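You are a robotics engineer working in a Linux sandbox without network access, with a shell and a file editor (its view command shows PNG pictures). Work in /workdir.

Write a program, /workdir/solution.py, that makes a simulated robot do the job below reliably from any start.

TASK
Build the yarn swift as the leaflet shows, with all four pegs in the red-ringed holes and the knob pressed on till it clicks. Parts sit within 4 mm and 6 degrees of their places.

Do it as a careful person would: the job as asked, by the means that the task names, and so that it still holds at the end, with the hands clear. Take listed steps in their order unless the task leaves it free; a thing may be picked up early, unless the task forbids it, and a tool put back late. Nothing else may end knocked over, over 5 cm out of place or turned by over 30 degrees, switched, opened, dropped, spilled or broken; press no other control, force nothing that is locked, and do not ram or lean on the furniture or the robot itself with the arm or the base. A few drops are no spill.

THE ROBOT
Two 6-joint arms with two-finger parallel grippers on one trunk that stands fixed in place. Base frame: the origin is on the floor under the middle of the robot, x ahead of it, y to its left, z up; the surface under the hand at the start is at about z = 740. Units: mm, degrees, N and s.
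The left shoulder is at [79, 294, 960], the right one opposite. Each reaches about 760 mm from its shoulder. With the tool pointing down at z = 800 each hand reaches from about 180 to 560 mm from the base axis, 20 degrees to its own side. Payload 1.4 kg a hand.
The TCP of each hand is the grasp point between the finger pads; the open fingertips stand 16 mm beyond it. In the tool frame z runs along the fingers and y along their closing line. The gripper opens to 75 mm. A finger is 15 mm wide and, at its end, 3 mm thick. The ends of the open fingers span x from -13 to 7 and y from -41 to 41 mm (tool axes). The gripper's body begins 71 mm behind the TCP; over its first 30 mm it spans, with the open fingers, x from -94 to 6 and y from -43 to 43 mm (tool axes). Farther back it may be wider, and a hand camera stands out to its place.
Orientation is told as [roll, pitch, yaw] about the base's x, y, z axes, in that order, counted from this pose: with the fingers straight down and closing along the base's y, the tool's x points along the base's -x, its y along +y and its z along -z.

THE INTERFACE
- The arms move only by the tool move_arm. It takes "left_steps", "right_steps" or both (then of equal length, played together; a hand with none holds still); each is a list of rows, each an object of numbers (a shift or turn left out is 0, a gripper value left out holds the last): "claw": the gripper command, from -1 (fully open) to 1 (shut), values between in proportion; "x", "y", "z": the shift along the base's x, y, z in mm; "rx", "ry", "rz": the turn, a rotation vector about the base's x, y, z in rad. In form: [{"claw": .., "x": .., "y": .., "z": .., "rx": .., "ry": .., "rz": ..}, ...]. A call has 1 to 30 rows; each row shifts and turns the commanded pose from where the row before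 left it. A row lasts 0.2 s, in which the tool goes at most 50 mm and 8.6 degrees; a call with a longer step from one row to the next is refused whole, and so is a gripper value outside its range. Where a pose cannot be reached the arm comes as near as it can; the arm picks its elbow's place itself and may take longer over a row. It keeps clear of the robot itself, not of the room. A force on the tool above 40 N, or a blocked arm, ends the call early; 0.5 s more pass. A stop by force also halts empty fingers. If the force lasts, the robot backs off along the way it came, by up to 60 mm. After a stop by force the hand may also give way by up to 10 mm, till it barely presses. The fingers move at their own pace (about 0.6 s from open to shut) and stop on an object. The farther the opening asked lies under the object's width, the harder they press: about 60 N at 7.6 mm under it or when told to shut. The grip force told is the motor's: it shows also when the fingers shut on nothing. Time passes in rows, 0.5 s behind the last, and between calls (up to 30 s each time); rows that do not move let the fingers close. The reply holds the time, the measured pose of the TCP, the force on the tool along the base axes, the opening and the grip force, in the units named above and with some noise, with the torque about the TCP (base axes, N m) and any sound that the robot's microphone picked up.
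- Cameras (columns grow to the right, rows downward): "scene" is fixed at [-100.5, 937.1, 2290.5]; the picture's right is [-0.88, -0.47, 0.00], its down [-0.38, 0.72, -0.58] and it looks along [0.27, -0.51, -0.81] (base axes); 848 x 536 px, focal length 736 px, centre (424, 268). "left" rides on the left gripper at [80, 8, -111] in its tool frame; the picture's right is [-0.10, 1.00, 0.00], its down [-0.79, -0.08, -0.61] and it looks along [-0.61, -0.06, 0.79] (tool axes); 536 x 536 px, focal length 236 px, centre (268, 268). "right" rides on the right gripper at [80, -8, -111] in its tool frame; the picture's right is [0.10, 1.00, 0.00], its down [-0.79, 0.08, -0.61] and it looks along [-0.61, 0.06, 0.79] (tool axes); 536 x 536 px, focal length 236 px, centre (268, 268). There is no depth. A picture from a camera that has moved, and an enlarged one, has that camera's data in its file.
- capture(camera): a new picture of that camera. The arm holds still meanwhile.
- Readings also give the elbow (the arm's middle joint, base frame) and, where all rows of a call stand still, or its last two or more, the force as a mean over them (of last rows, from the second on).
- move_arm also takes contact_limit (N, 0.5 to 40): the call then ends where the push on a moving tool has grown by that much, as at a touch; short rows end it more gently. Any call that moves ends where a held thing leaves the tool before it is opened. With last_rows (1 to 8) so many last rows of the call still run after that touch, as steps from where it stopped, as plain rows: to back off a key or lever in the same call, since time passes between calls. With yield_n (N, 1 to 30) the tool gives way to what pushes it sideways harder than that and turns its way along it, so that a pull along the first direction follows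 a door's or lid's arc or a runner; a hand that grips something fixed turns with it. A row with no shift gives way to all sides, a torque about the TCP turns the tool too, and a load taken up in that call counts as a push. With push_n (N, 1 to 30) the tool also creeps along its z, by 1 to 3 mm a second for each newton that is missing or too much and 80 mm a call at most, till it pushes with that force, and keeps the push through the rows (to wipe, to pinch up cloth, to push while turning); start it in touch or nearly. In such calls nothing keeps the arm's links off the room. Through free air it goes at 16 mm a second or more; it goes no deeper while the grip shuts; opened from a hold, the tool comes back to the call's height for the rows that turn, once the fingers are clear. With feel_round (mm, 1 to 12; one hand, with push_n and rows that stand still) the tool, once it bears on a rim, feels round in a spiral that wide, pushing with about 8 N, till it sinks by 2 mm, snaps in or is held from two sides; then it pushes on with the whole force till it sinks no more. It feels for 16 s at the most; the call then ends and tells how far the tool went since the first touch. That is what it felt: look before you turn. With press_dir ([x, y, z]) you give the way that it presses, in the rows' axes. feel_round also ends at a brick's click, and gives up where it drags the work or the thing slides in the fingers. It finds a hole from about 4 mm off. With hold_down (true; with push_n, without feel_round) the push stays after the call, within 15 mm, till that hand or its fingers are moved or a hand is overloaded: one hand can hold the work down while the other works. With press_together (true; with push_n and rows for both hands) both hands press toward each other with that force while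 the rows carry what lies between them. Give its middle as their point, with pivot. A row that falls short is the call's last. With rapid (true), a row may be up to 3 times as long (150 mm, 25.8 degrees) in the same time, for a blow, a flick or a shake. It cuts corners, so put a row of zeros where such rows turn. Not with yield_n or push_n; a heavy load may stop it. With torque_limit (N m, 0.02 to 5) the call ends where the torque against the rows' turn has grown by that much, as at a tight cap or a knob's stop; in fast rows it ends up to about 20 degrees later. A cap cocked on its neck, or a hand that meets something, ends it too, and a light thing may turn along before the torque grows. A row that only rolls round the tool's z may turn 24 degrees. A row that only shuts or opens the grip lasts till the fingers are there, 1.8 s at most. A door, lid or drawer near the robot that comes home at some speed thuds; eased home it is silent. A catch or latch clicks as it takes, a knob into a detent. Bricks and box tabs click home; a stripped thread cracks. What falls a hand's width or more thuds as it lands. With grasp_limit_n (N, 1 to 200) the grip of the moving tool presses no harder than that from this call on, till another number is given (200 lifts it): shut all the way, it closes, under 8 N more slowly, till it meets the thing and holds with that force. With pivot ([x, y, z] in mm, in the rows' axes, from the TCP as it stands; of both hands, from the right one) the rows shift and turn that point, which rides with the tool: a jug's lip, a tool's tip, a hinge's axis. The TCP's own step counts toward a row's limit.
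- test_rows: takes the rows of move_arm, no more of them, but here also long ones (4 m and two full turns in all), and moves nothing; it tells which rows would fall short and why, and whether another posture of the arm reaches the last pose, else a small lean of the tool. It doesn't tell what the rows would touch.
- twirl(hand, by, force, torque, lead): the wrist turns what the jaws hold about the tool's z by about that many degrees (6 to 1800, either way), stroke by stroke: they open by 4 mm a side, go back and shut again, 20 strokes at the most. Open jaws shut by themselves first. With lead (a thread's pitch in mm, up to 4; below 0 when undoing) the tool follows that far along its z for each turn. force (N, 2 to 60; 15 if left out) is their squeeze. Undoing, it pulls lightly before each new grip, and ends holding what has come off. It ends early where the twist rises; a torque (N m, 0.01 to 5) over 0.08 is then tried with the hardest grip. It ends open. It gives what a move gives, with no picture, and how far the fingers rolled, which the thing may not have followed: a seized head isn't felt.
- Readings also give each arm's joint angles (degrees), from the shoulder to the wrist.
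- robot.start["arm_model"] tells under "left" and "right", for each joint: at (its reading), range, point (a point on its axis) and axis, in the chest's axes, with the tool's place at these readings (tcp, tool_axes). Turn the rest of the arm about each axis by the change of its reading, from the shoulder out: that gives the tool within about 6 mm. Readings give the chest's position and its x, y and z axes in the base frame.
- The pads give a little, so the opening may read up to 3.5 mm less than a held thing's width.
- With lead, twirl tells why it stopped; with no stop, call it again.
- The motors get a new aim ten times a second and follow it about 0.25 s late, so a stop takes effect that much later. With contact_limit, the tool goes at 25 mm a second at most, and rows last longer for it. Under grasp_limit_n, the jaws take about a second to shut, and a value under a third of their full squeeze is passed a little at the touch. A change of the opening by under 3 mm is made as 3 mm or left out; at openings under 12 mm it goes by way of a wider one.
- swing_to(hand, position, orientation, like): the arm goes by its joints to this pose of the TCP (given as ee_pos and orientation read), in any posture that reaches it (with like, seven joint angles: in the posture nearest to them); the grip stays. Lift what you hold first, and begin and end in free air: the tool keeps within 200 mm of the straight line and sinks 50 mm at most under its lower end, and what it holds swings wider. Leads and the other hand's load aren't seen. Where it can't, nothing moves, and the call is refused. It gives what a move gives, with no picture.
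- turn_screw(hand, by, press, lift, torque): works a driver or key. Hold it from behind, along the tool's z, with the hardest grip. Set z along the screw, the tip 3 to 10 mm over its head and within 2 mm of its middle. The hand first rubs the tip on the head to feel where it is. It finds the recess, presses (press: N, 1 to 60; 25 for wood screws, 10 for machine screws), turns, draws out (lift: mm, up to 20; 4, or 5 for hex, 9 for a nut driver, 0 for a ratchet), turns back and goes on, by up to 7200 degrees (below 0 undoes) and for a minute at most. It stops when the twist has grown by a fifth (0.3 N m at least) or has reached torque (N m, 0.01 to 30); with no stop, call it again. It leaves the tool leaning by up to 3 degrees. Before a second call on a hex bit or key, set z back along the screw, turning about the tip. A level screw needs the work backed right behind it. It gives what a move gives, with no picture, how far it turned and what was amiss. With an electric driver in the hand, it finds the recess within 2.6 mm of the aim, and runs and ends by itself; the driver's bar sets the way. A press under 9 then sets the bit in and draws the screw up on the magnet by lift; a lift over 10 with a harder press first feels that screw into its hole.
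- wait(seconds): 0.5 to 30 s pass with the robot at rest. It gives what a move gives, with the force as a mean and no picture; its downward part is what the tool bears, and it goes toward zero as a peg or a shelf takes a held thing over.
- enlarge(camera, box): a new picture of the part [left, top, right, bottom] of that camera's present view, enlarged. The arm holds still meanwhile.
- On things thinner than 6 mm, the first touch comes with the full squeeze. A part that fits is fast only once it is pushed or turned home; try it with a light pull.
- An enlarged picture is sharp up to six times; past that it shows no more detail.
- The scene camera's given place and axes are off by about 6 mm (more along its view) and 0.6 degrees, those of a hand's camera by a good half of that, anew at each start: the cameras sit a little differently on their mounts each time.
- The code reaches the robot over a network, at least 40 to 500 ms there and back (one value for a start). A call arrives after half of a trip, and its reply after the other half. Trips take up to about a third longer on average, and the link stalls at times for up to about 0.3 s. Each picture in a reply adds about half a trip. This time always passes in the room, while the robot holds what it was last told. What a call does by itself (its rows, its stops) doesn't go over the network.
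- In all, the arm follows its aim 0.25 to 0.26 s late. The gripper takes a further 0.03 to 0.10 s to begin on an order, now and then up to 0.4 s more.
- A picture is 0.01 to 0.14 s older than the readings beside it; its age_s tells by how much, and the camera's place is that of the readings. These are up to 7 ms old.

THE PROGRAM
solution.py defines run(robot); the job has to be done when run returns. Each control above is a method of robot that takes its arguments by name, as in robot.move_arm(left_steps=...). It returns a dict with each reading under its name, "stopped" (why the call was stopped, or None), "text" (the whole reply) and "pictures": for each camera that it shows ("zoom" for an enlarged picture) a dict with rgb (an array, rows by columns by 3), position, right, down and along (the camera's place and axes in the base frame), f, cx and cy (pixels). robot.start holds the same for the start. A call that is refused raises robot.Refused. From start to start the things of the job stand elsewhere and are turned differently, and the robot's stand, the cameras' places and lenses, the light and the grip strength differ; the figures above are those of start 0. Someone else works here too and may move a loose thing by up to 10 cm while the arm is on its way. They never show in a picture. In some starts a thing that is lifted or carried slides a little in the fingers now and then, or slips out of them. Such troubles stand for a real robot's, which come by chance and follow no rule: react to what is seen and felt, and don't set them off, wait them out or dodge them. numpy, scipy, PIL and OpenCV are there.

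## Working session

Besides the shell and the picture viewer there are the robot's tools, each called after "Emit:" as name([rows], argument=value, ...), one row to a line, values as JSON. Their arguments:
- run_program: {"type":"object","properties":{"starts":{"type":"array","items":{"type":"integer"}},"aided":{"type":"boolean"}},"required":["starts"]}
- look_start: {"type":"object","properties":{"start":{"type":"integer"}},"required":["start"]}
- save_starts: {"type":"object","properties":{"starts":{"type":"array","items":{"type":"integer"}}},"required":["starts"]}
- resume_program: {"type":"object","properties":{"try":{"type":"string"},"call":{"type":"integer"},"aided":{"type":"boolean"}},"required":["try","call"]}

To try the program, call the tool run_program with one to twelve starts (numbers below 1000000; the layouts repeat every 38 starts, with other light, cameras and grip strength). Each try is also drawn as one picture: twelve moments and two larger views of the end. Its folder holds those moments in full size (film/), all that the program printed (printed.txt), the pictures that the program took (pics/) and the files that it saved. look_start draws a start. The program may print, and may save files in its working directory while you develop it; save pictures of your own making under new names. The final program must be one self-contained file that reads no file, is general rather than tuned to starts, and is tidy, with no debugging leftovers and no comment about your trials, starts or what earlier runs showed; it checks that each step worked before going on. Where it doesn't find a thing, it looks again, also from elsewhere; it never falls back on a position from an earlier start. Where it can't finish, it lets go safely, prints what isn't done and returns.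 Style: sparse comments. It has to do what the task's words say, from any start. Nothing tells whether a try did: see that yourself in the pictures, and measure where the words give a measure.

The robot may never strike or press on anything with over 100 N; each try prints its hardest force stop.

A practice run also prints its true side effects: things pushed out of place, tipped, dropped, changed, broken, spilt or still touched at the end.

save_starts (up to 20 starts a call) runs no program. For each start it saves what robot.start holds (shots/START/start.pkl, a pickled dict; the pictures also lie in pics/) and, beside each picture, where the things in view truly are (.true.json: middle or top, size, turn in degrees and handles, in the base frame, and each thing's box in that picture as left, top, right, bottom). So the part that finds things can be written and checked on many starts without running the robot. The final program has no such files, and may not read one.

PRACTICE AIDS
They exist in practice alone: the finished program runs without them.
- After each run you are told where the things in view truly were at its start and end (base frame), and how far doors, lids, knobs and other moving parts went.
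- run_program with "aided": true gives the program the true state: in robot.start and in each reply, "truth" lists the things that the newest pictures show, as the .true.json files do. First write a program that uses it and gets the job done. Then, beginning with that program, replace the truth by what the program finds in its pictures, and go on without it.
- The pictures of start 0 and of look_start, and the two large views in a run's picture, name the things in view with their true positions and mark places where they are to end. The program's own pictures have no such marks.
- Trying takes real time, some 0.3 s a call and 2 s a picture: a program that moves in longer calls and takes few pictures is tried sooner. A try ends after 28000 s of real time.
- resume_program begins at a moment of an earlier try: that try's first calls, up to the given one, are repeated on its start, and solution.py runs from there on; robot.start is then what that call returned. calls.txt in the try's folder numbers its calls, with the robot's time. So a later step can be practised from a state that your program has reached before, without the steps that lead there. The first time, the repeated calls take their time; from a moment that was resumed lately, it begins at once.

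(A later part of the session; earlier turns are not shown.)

```bash
cd /workdir && cat build.sh && cat ex8.py && wc -l src/*
```

```text
#!/bin/bash
# build.sh [experiment file]
cd /workdir
if [ -n "$1" ]; then cat src/[0-8]*.py dev_rec.py $1 > solution.py; else cat src/*.py > solution.py; fi
python -c "import ast;ast.parse(open('solution.py').read())" && wc -l solution.py


def run(robot):
    robot = Recorder(robot)
    job = robot.job = Builder(robot)
    try:
        if job.build():
            print('The swift is built.')
        else:
            job.give_up()
    except Exception:
        print(traceback.format_exc()[-900:])
    finally:
        print('calls', len(robot.log), 'time', robot.log[-1][2].get('time'), 'cpu %.0f' % time.process_time())
        robot.save()
   115 src/10_geom.py
   171 src/20_kin.py
   120 src/30_grid.py
   200 src/40_shapes.py
   142 src/45_find.py
   282 src/50_arm.py
   386 src/60_plan.py
   267 src/70_hands.py
   308 src/80_fit.py
   223 src/85_job.py
     8 src/90_run.py
  2222 total
```

```bash
cd /workdir && ./build.sh ex8.py
```

```text
2275 solution.py
```

Emit:
run_program(starts=[77,78,79,80,81,82,83,84,85,86,87,88])

```text
start 77: the program ran to its end; ended at 825 s after 420 calls; force stops 0; side effects: none; picture: runs/030_start77/film.png
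truly, at the start (base frame, mm): lower swift foot middle [533.0, 19.0, 758.0], turned -112.0 degrees; upper swift foot middle [382.0, 385.0, 758.0], turned -86.0 degrees; swift spindle middle [451.0, -280.0, 795.0], turned -90.0 degrees; swift riser middle [379.0, 173.0, 761.0], turned -113.0 degrees; bearing ring middle [248.0, 249.0, 750.0], turned 99.0 degrees; lower swift arm middle [301.0, 268.0, 755.0], turned -90.0 degrees; upper swift arm middle [287.0, -297.0, 755.0], turned 80.0 degrees; swift peg middle [451.0, -180.0, 805.0], turned -90.0 degrees; swift peg middle [451.0, -230.0, 805.0], turned -90.0 degrees; swift peg middle [451.0, -330.0, 805.0], turned -90.0 degrees; swift peg middle [451.0, -380.0, 805.0], turned -90.0 degrees; swift knob middle [487.0, 188.0, 757.0], turned 97.0 degrees; peg block middle [451.0, -280.0, 756.0], turned -90.0 degrees; blue project board middle [431.0, 30.0, 743.0], turned -90.0 degrees
truly, at the end (base frame, mm): lower swift foot middle [383.0, -19.0, 758.0], turned -86.0 degrees; upper swift foot middle [383.0, -19.0, 758.0], turned 4.0 degrees; swift riser middle [384.0, -19.0, 785.0], turned -150.0 degrees; lower swift arm middle [385.0, -18.0, 817.0], turned -41.0 degrees; upper swift arm middle [385.0, -18.0, 817.0], turned 49.0 degrees; swift peg middle [487.0, 98.0, 864.0], turned -26.0 degrees; swift peg middle [502.0, -120.0, 865.0], turned -41.0 degrees; swift peg middle [268.0, 84.0, 865.0], turned -12.0 degrees; swift peg middle [282.0, -134.0, 865.0], turned -41.0 degrees; swift knob middle [384.0, -18.0, 840.0], turned 85.0 degrees; peg block middle [450.0, -280.0, 756.0], turned -90.0 degrees
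The swift is built.
calls 421 time 825.1 cpu 137

start 78: the program ran to its end; ended at 972 s after 455 calls; force stops 0; side effects: none; picture: runs/030_start78/film.png
truly, at the start (base frame, mm): lower swift foot middle [430.0, -147.0, 758.0], turned -167.0 degrees; upper swift foot middle [491.0, 58.0, 758.0], turned 89.0 degrees; swift spindle middle [398.0, -351.0, 795.0], turned -90.0 degrees; swift riser middle [477.0, 259.0, 761.0], turned 90.0 degrees; bearing ring middle [481.0, 402.0, 750.0], turned -178.0 degrees; lower swift arm middle [249.0, 197.0, 755.0], turned -90.0 degrees; upper swift arm middle [249.0, -279.0, 755.0], turned -90.0 degrees; swift peg middle [399.0, -251.0, 805.0], turned -90.0 degrees; swift peg middle [399.0, -301.0, 805.0], turned -90.0 degrees; swift peg middle [398.0, -401.0, 805.0], turned -90.0 degrees; swift peg middle [398.0, -451.0, 805.0], turned -90.0 degrees; swift knob middle [341.0, -65.0, 757.0], turned -141.0 degrees; peg block middle [398.0, -351.0, 756.0], turned -90.0 degrees; blue project board middle [379.0, -41.0, 743.0], turned -90.0 degrees
truly, at the end (base frame, mm): lower swift foot middle [401.0, -60.0, 758.0], turned -65.0 degrees; upper swift foot middle [401.0, -60.0, 758.0], turned 25.0 degrees; swift riser middle [401.0, -59.0, 785.0], turned 102.0 degrees; lower swift arm middle [401.0, -59.0, 817.0], turned 162.0 degrees; upper swift arm middle [401.0, -59.0, 817.0], turned -108.0 degrees; swift peg middle [450.0, 89.0, 864.0], turned 27.0 degrees; swift peg middle [548.0, -106.0, 865.0], turned -48.0 degrees; swift peg middle [253.0, -12.0, 865.0], turned -47.0 degrees; swift peg middle [353.0, -206.0, 865.0], turned -63.0 degrees; swift knob middle [401.0, -59.0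, 840.0], turned -115.0 degrees; peg block middle [398.0, -350.0, 756.0], turned -90.0 degrees
Trouble: the fingers missed the upper foot
The swift is built.
calls 456 time 972.1 cpu 192

start 79: the program ran to its end; ended at 1099 s after 607 calls; force stops 0; side effects: none; picture: runs/030_start79/film.png
truly, at the start (base frame, mm): lower swift foot middle [519.0, -4.0, 758.0], turned 91.0 degrees; upper swift foot middle [565.0, 296.0, 758.0], turned -177.0 degrees; swift spindle middle [501.0, -280.0, 795.0], turned -90.0 degrees; swift riser middle [611.0, 434.0, 761.0], turned 167.0 degrees; bearing ring middle [512.0, 352.0, 750.0], turned -179.0 degrees; lower swift arm middle [329.0, 257.0, 755.0], turned -88.0 degrees; upper swift arm middle [351.0, -208.0, 755.0], turned -90.0 degrees; swift peg middle [501.0, -180.0, 805.0], turned -90.0 degrees; swift peg middle [501.0, -230.0, 805.0], turned -90.0 degrees; swift peg middle [501.0, -330.0, 805.0], turned -90.0 degrees; swift peg middle [501.0, -380.0, 805.0], turned -90.0 degrees; swift knob middle [574.0, 495.0, 757.0], turned -128.0 degrees; blue project board middle [481.0, 30.0, 743.0], turned -90.0 degrees; peg block middle [501.0, -280.0, 756.0], turned -90.0 degrees
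truly, at the end (base frame, mm): lower swift foot middle [415.0, -59.0, 758.0], turned -35.0 degrees; upper swift foot middle [414.0, -59.0, 758.0], turned -125.0 degrees; swift riser middle [414.0, -59.0, 785.0], turned 103.0 degrees; lower swift arm middle [415.0, -59.0, 817.0], turned 10.0 degrees; upper swift arm middle [415.0, -59.0, 817.0], turned -80.0 degrees; swift peg middle [567.0, -32.0, 865.0], turned -20.0 degrees; swift peg middle [387.0, 93.0, 865.0], turned -50.0 degrees; swift peg middle [442.0, -211.0, 865.0], turned -35.0 degrees; swift peg middle [262.0, -87.0, 865.0], turned -110.0 degrees; swift knob middle [415.0, -59.0, 840.0], turned -162.0 degrees; peg block middle [501.0, -280.0, 756.0], turned -90.0 degrees
Trouble: the lower foot is not where it was
Trouble: no room for the swift
The swift is built.
calls 608 time 1098.6 cpu 445

start 80: the program ran to its end; ended at 701 s after 393 calls; force stops 0; side effects: none; picture: runs/030_start80/film.png
truly, at the start (base frame, mm): lower swift foot middle [569.0, -6.0, 758.0], turned -46.0 degrees; upper swift foot middle [424.0, 321.0, 758.0], turned -90.0 degrees; swift spindle middle [503.0, -298.0, 795.0], turned -90.0 degrees; swift riser middle [589.0, 392.0, 761.0], turned 77.0 degrees; bearing ring middle [601.0, 236.0, 750.0], turned -38.0 degrees; lower swift arm middle [349.0, 249.0, 755.0], turned -90.0 degrees; upper swift arm middle [378.0, -341.0, 755.0], turned 107.0 degrees; swift peg middle [502.0, -198.0, 805.0], turned -90.0 degrees; swift peg middle [503.0, -248.0, 805.0], turned -90.0 degrees; swift peg middle [503.0, -348.0, 805.0], turned -90.0 degrees; swift peg middle [504.0, -398.0, 805.0], turned -90.0 degrees; swift knob middle [520.0, 310.0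, 757.0], turned -93.0 degrees; blue project board middle [481.0, 11.0, 743.0], turned -90.0 degrees; peg block middle [503.0, -298.0, 756.0], turned -90.0 degrees
truly, at the end (base frame, mm): lower swift foot middle [417.0, -55.0, 758.0], turned -90.0 degrees; upper swift foot middle [416.0, -55.0, 758.0], turned 0.0 degrees; swift riser middle [417.0, -56.0, 785.0], turned 61.0 degrees; lower swift arm middle [417.0, -56.0, 817.0], turned -46.0 degrees; upper swift arm middle [417.0, -56.0, 817.0], turned -136.0 degrees; swift peg middle [528.0, 52.0, 865.0], turned -61.0 degrees; swift peg middle [525.0, -166.0, 865.0], turned -45.0 degrees; swift peg middle [308.0, 55.0, 865.0], turned -15.0 degrees; swift peg middle [305.0, -164.0, 865.0], turned -61.0 degrees; swift knob middle [417.0, -56.0, 840.0], turned 175.0 degrees; peg block middle [502.0, -298.0, 756.0], turned -90.0 degrees
The swift is built.
calls 394 time 700.7 cpu 138

start 81: the program ran to its end; ended at 740 s after 445 calls; force stops 0; side effects: none; picture: runs/030_start81/film.png
truly, at the start (base frame, mm): lower swift foot middle [471.0, -70.0, 758.0], turned -90.0 degrees; upper swift foot middle [551.0, 364.0, 758.0], turned 86.0 degrees; swift spindle middle [451.0, -380.0, 795.0], turned -90.0 degrees; swift riser middle [542.0, 1.0, 761.0], turned -174.0 degrees; lower swift arm middle [301.0, 168.0, 755.0], turned -90.0 degrees; upper swift arm middle [358.0, -215.0, 755.0], turned 87.0 degrees; swift peg middle [451.0, -280.0, 805.0], turned -90.0 degrees; swift peg middle [451.0, -330.0, 805.0], turned -90.0 degrees; swift peg middle [451.0, -430.0, 805.0], turned -90.0 degrees; swift peg middle [451.0, -480.0, 805.0], turned -90.0 degrees; swift knob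 middle [358.0, 304.0, 757.0], turned 76.0 degrees; peg block middle [451.0, -380.0, 756.0], turned -90.0 degrees
truly, at the end (base frame, mm): lower swift foot middle [403.0, -80.0, 758.0], turned -75.0 degrees; upper swift foot middle [403.0, -80.0, 758.0], turned 15.0 degrees; swift riser middle [403.0, -79.0, 785.0], turned -151.0 degrees; lower swift arm middle [403.0, -78.0, 817.0], turned 150.0 degrees; upper swift arm middle [403.0, -78.0, 817.0], turned 59.0 degrees; swift peg middle [483.0, 55.0, 864.0], turned -16.0 degrees; swift peg middle [537.0, -157.0, 865.0], turned -15.0 degrees; swift peg middle [269.0, -1.0, 865.0], turned -46.0 degrees; swift peg middle [324.0, -212.0, 865.0], turned -61.0 degrees; swift knob middle [403.0, -79.0, 840.0], turned 16.0 degrees; peg block middle [451.0, -380.0, 756.0], turned -90.0 degrees
The swift is built.
calls 446 time 739.6 cpu 174

start 82: the program ran to its end; ended at 892 s after 504 calls; force stops 0; side effects: none; picture: runs/030_start82/film.png
truly, at the start (base frame, mm): lower swift foot middle [537.0, 183.0, 758.0], turned 110.0 degrees; upper swift foot middle [362.0, 548.0, 758.0], turned 89.0 degrees; swift spindle middle [455.0, -164.0, 795.0], turned -90.0 degrees; swift riser middle [547.0, 507.0, 761.0], turned 79.0 degrees; bearing ring middle [501.0, 383.0, 750.0], turned 46.0 degrees; lower swift arm middle [300.0, 383.0, 755.0], turned -90.0 degrees; upper swift arm middle [317.0, -192.0, 755.0], turned -102.0 degrees; swift peg middle [454.0, -64.0, 805.0], turned -90.0 degrees; swift peg middle [454.0, -114.0, 805.0], turned -90.0 degrees; swift peg middle [455.0, -214.0, 805.0], turned -90.0 degrees; swift peg middle [455.0, -264.0, 805.0], turned -90.0 degrees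; swift knob middle [358.0, 102.0, 757.0], turned 17.0 degrees; blue project board middle [432.0, 146.0, 743.0], turned -90.0 degrees; peg block middle [455.0, -164.0, 756.0], turned -90.0 degrees
truly, at the end (base frame, mm): lower swift foot middle [397.0, 106.0, 758.0], turned 104.0 degrees; upper swift foot middle [397.0, 106.0, 758.0], turned 14.0 degrees; swift riser middle [397.0, 106.0, 785.0], turned -36.0 degrees; lower swift arm middle [398.0, 106.0, 817.0], turned -32.0 degrees; upper swift arm middle [398.0, 106.0, 817.0], turned -122.0 degrees; swift peg middle [480.0, 237.0, 865.0], turned -122.0 degrees; swift peg middle [530.0, 25.0, 865.0], turned -107.0 degrees; swift peg middle [267.0, 188.0, 865.0], turned -17.0 degrees; swift peg middle [316.0, -26.0, 865.0], turned -47.0 degrees; swift knob middle [398.0, 106.0, 840.0], turned 16.0 degrees
Trouble: the left arm stopped short: stopped in row 7 (left hand): the held thing left the tool; the commanded pose is now the measured one
Trouble: the right arm stopped short: stopped in row 6 (right hand): the held thing left the tool; the commanded pose is now the measured one
The swift is built.
calls 505 time 891.5 cpu 188

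start 83: the program ran to its end; ended at 876 s after 484 calls; force stops 0; side effects: none; picture: runs/030_start83/film.png
truly, at the start (base frame, mm): lower swift foot middle [322.0, -169.0, 758.0], turned -100.0 degrees; upper swift foot middle [443.0, 253.0, 758.0], turned -96.0 degrees; swift spindle middle [501.0, -330.0, 795.0], turned -90.0 degrees; swift riser middle [584.0, 369.0, 761.0], turned 116.0 degrees; bearing ring middle [548.0, 116.0, 750.0], turned 149.0 degrees; lower swift arm middle [351.0, 218.0, 755.0], turned -90.0 degrees; upper swift arm middle [421.0, -177.0, 755.0], turned -86.0 degrees; swift peg middle [501.0, -230.0, 805.0], turned -90.0 degrees; swift peg middle [501.0, -280.0, 805.0], turned -90.0 degrees; swift peg middle [501.0, -380.0, 805.0], turned -90.0 degrees; swift peg middle [501.0, -430.0, 805.0], turned -90.0 degrees; swift knob middle [410.0, 77.0, 757.0], turned 0.0 degrees; peg block middle [501.0, -330.0, 756.0], turned -90.0 degrees; blue project board middle [481.0, -20.0, 743.0], turned -90.0 degrees
truly, at the end (base frame, mm): lower swift foot middle [382.0, -80.0, 758.0], turned 155.0 degrees; upper swift foot middle [382.0, -80.0, 758.0], turned 65.0 degrees; swift riser middle [382.0, -81.0, 785.0], turned 101.0 degrees; lower swift arm middle [381.0, -82.0, 817.0], turned -158.0 degrees; upper swift arm middle [381.0, -82.0, 817.0], turned -67.0 degrees; swift peg middle [525.0, -24.0, 865.0], turned 22.0 degrees; swift peg middle [321.0, 61.0, 865.0], turned -23.0 degrees; swift peg middle [442.0, -224.0, 865.0], turned -66.0 degrees; swift peg middle [238.0, -138.0, 865.0], turned -82.0 degrees; swift knob middle [382.0, -81.0, 840.0], turned -10.0 degrees; peg block middle [500.0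, -330.0, 756.0], turned -90.0 degrees
Trouble: the riser is not where it was
The swift is built.
calls 485 time 876.0 cpu 158

start 84: the program ran to its end; ended at 698 s after 420 calls; force stops 0; side effects: none; picture: runs/030_start84/film.png
truly, at the start (base frame, mm): lower swift foot middle [521.0, 174.0, 758.0], turned -91.0 degrees; upper swift foot middle [498.0, 425.0, 758.0], turned -165.0 degrees; swift spindle middle [451.0, -180.0, 795.0], turned -90.0 degrees; swift riser middle [520.0, 533.0, 761.0], turned -37.0 degrees; bearing ring middle [413.0, 199.0, 750.0], turned -172.0 degrees; lower swift arm middle [301.0, 368.0, 755.0], turned -90.0 degrees; upper swift arm middle [344.0, -177.0, 755.0], turned 102.0 degrees; swift peg middle [451.0, -80.0, 805.0], turned -90.0 degrees; swift peg middle [451.0, -130.0, 805.0], turned -90.0 degrees; swift peg middle [451.0, -230.0, 805.0], turned -90.0 degrees; swift peg middle [451.0, -280.0, 805.0], turned -90.0 degrees; swift knob middle [440.0, 582.0, 757.0], turned -44.0 degrees; blue project board middle [431.0, 130.0, 743.0], turned -90.0 degrees; peg block middle [451.0, -180.0, 756.0], turned -90.0 degrees
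truly, at the end (base frame, mm): lower swift foot middle [367.0, 85.0, 758.0], turned -86.0 degrees; upper swift foot middle [366.0, 84.0, 758.0], turned -177.0 degrees; swift riser middle [367.0, 84.0, 785.0], turned -103.0 degrees; lower swift arm middle [367.0, 84.0, 817.0], turned 138.0 degrees; upper swift arm middle [367.0, 84.0, 817.0], turned 49.0 degrees; swift peg middle [469.0, 201.0, 865.0], turned -116.0 degrees; swift peg middle [482.0, -19.0, 865.0], turned -71.0 degrees; swift peg middle [251.0, 186.0, 865.0], turned -27.0 degrees; swift peg middle [265.0, -33.0, 865.0], turned -41.0 degrees; swift knob middle [367.0, 84.0, 840.0], turned -71.0 degrees; peg block middle [451.0, -180.0, 756.0], turned -90.0 degrees
The swift is built.
calls 421 time 697.7 cpu 135

start 85: the program ran to its end; ended at 842 s after 473 calls; force stops 0; side effects: none; picture: runs/030_start85/film.png
truly, at the start (base frame, mm): lower swift foot middle [508.0, 175.0, 758.0], turned -165.0 degrees; upper swift foot middle [595.0, 414.0, 758.0], turned -33.0 degrees; swift spindle middle [498.0, -221.0, 795.0], turned -90.0 degrees; swift riser middle [482.0, 540.0, 761.0], turned -17.0 degrees; bearing ring middle [421.0, 84.0, 750.0], turned 135.0 degrees; lower swift arm middle [348.0, 326.0, 755.0], turned -90.0 degrees; upper swift arm middle [610.0, -110.0, 755.0], turned -85.0 degrees; swift peg middle [498.0, -121.0, 805.0], turned -90.0 degrees; swift peg middle [498.0, -171.0, 805.0], turned -90.0 degrees; swift peg middle [498.0, -271.0, 805.0], turned -90.0 degrees; swift peg middle [498.0, -321.0, 805.0], turned -90.0 degrees; swift knob middle [456.0, 287.0, 757.0], turned -40.0 degrees; blue project board middle [478.0, 89.0, 743.0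], turned -90.0 degrees; peg block middle [498.0, -221.0, 756.0], turned -90.0 degrees
truly, at the end (base frame, mm): lower swift foot middle [397.0, 1.0, 758.0], turned 150.0 degrees; upper swift foot middle [397.0, 0.0, 758.0], turned -120.0 degrees; swift riser middle [396.0, 1.0, 785.0], turned -45.0 degrees; lower swift arm middle [396.0, 2.0, 817.0], turned -165.0 degrees; upper swift arm middle [396.0, 2.0, 817.0], turned 105.0 degrees; swift peg middle [545.0, 43.0, 865.0], turned -105.0 degrees; swift peg middle [356.0, 151.0, 864.0], turned 31.0 degrees; swift peg middle [436.0, -148.0, 865.0], turned -14.0 degrees; swift peg middle [246.0, -39.0, 865.0], turned -74.0 degrees; swift knob middle [396.0, 2.0, 840.0], turned -100.0 degrees; peg block middle [496.0, -219.0, 756.0], turned -89.0 degrees
The swift is built.
calls 474 time 841.6 cpu 176

start 86: the program ran to its end; ended at 812 s after 433 calls; force stops 0; side effects: none; picture: runs/030_start86/film.png
truly, at the start (base frame, mm): lower swift foot middle [339.0, 12.0, 758.0], turned 80.0 degrees; upper swift foot middle [326.0, 290.0, 758.0], turned -90.0 degrees; swift spindle middle [401.0, -330.0, 795.0], turned -90.0 degrees; swift riser middle [497.0, 402.0, 761.0], turned 57.0 degrees; bearing ring middle [535.0, 46.0, 750.0], turned 129.0 degrees; lower swift arm middle [251.0, 218.0, 755.0], turned -90.0 degrees; upper swift arm middle [251.0, -258.0, 755.0], turned -90.0 degrees; swift peg middle [401.0, -230.0, 805.0], turned -90.0 degrees; swift peg middle [401.0, -280.0, 805.0], turned -90.0 degrees; swift peg middle [401.0, -380.0, 805.0], turned -90.0 degrees; swift peg middle [401.0, -430.0, 805.0], turned -90.0 degrees; swift knob middle [478.0, 215.0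, 757.0], turned -108.0 degrees; blue project board middle [381.0, -20.0, 743.0], turned -90.0 degrees; peg block middle [401.0, -330.0, 756.0], turned -90.0 degrees
truly, at the end (base frame, mm): lower swift foot middle [400.0, -38.0, 758.0], turned 110.0 degrees; upper swift foot middle [400.0, -38.0, 758.0], turned -160.0 degrees; swift riser middle [400.0, -38.0, 785.0], turned 93.0 degrees; lower swift arm middle [400.0, -39.0, 817.0], turned -24.0 degrees; upper swift arm middle [400.0, -39.0, 817.0], turned 66.0 degrees; swift peg middle [463.0, 102.0, 865.0], turned -10.0 degrees; swift peg middle [541.0, -102.0, 865.0], turned -39.0 degrees; swift peg middle [258.0, 24.0, 865.0], turned -40.0 degrees; swift peg middle [335.0, -181.0, 864.0], turned -55.0 degrees; swift knob middle [399.0, -39.0, 840.0], turned 153.0 degrees; peg block middle [401.0, -330.0, 756.0], turned -90.0 degrees
Trouble: the right arm stopped short: stopped in row 7 (right hand): the held thing left the tool; the commanded pose is now the measured one
The swift is built.
calls 434 time 811.4 cpu 160

start 87: the program ran to its end; ended at 768 s after 452 calls; force stops 0; side effects: none; picture: runs/030_start87/film.png
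truly, at the start (base frame, mm): lower swift foot middle [352.0, 103.0, 758.0], turned -74.0 degrees; upper swift foot middle [361.0, 378.0, 758.0], turned -83.0 degrees; swift spindle middle [401.0, -330.0, 795.0], turned -90.0 degrees; swift riser middle [473.0, 342.0, 761.0], turned 131.0 degrees; bearing ring middle [448.0, 458.0, 750.0], turned 94.0 degrees; lower swift arm middle [251.0, 218.0, 755.0], turned -90.0 degrees; upper swift arm middle [282.0, -363.0, 755.0], turned 101.0 degrees; swift peg middle [401.0, -230.0, 805.0], turned -90.0 degrees; swift peg middle [401.0, -280.0, 805.0], turned -90.0 degrees; swift peg middle [401.0, -380.0, 805.0], turned -90.0 degrees; swift peg middle [401.0, -430.0, 805.0], turned -90.0 degrees; swift knob middle [476.0, 63.0, 757.0], turned 168.0 degrees; blue project board middle [381.0, -20.0, 743.0], turned -90.0 degrees; peg block middle [401.0, -330.0, 756.0], turned -90.0 degrees
truly, at the end (base frame, mm): lower swift foot middle [385.0, -11.0, 758.0], turned -75.0 degrees; upper swift foot middle [385.0, -11.0, 758.0], turned -165.0 degrees; swift riser middle [386.0, -12.0, 785.0], turned 149.0 degrees; lower swift arm middle [386.0, -11.0, 817.0], turned -29.0 degrees; upper swift arm middle [386.0, -11.0, 817.0], turned -118.0 degrees; swift peg middle [459.0, 126.0, 864.0], turned -28.0 degrees; swift peg middle [523.0, -85.0, 865.0], turned -29.0 degrees; swift peg middle [250.0, 62.0, 865.0], turned -104.0 degrees; swift peg middle [313.0, -147.0, 865.0], turned -44.0 degrees; swift knob middle [386.0, -11.0, 840.0], turned -117.0 degrees; peg block middle [401.0, -330.0, 756.0], turned -91.0 degrees
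The swift is built.
calls 453 time 768.3 cpu 151

start 88: the program ran to its end; ended at 738 s after 396 calls; force stops 0; side effects: none; picture: runs/030_start88/film.png
truly, at the start (base frame, mm): lower swift foot middle [477.0, 8.0, 758.0], turned 8.0 degrees; upper swift foot middle [376.0, 340.0, 758.0], turned -90.0 degrees; swift spindle middle [451.0, -280.0, 795.0], turned -90.0 degrees; swift riser middle [503.0, 308.0, 761.0], turned -40.0 degrees; bearing ring middle [536.0, 150.0, 750.0], turned 77.0 degrees; lower swift arm middle [255.0, 334.0, 755.0], turned 87.0 degrees; upper swift arm middle [325.0, -272.0, 755.0], turned -103.0 degrees; swift peg middle [451.0, -180.0, 805.0], turned -90.0 degrees; swift peg middle [451.0, -230.0, 805.0], turned -90.0 degrees; swift peg middle [451.0, -330.0, 805.0], turned -90.0 degrees; swift peg middle [451.0, -380.0, 805.0], turned -90.0 degrees; swift knob middle [485.0, 486.0, 757.0], turned -110.0 degrees; blue project board middle [431.0, 30.0, 743.0], turned -90.0 degrees; peg block middle [451.0, -280.0, 756.0], turned -90.0 degrees
truly, at the end (base frame, mm): lower swift foot middle [405.0, 0.0, 758.0], turned 109.0 degrees; upper swift foot middle [405.0, 0.0, 758.0], turned -161.0 degrees; swift riser middle [405.0, 0.0, 785.0], turned -140.0 degrees; lower swift arm middle [404.0, -1.0, 817.0], turned -25.0 degrees; upper swift arm middle [404.0, -1.0, 817.0], turned -116.0 degrees; swift peg middle [471.0, 139.0, 865.0], turned -86.0 degrees; swift peg middle [544.0, -67.0, 865.0], turned -40.0 degrees; swift peg middle [264.0, 66.0, 865.0], turned -11.0 degrees; swift peg middle [337.0, -140.0, 865.0], turned -41.0 degrees; swift knob middle [404.0, 0.0, 840.0], turned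 -118.0 degrees; peg block middle [451.0, -281.0, 756.0], turned -90.0 degrees
The swift is built.
calls 397 time 738.3 cpu 148
```

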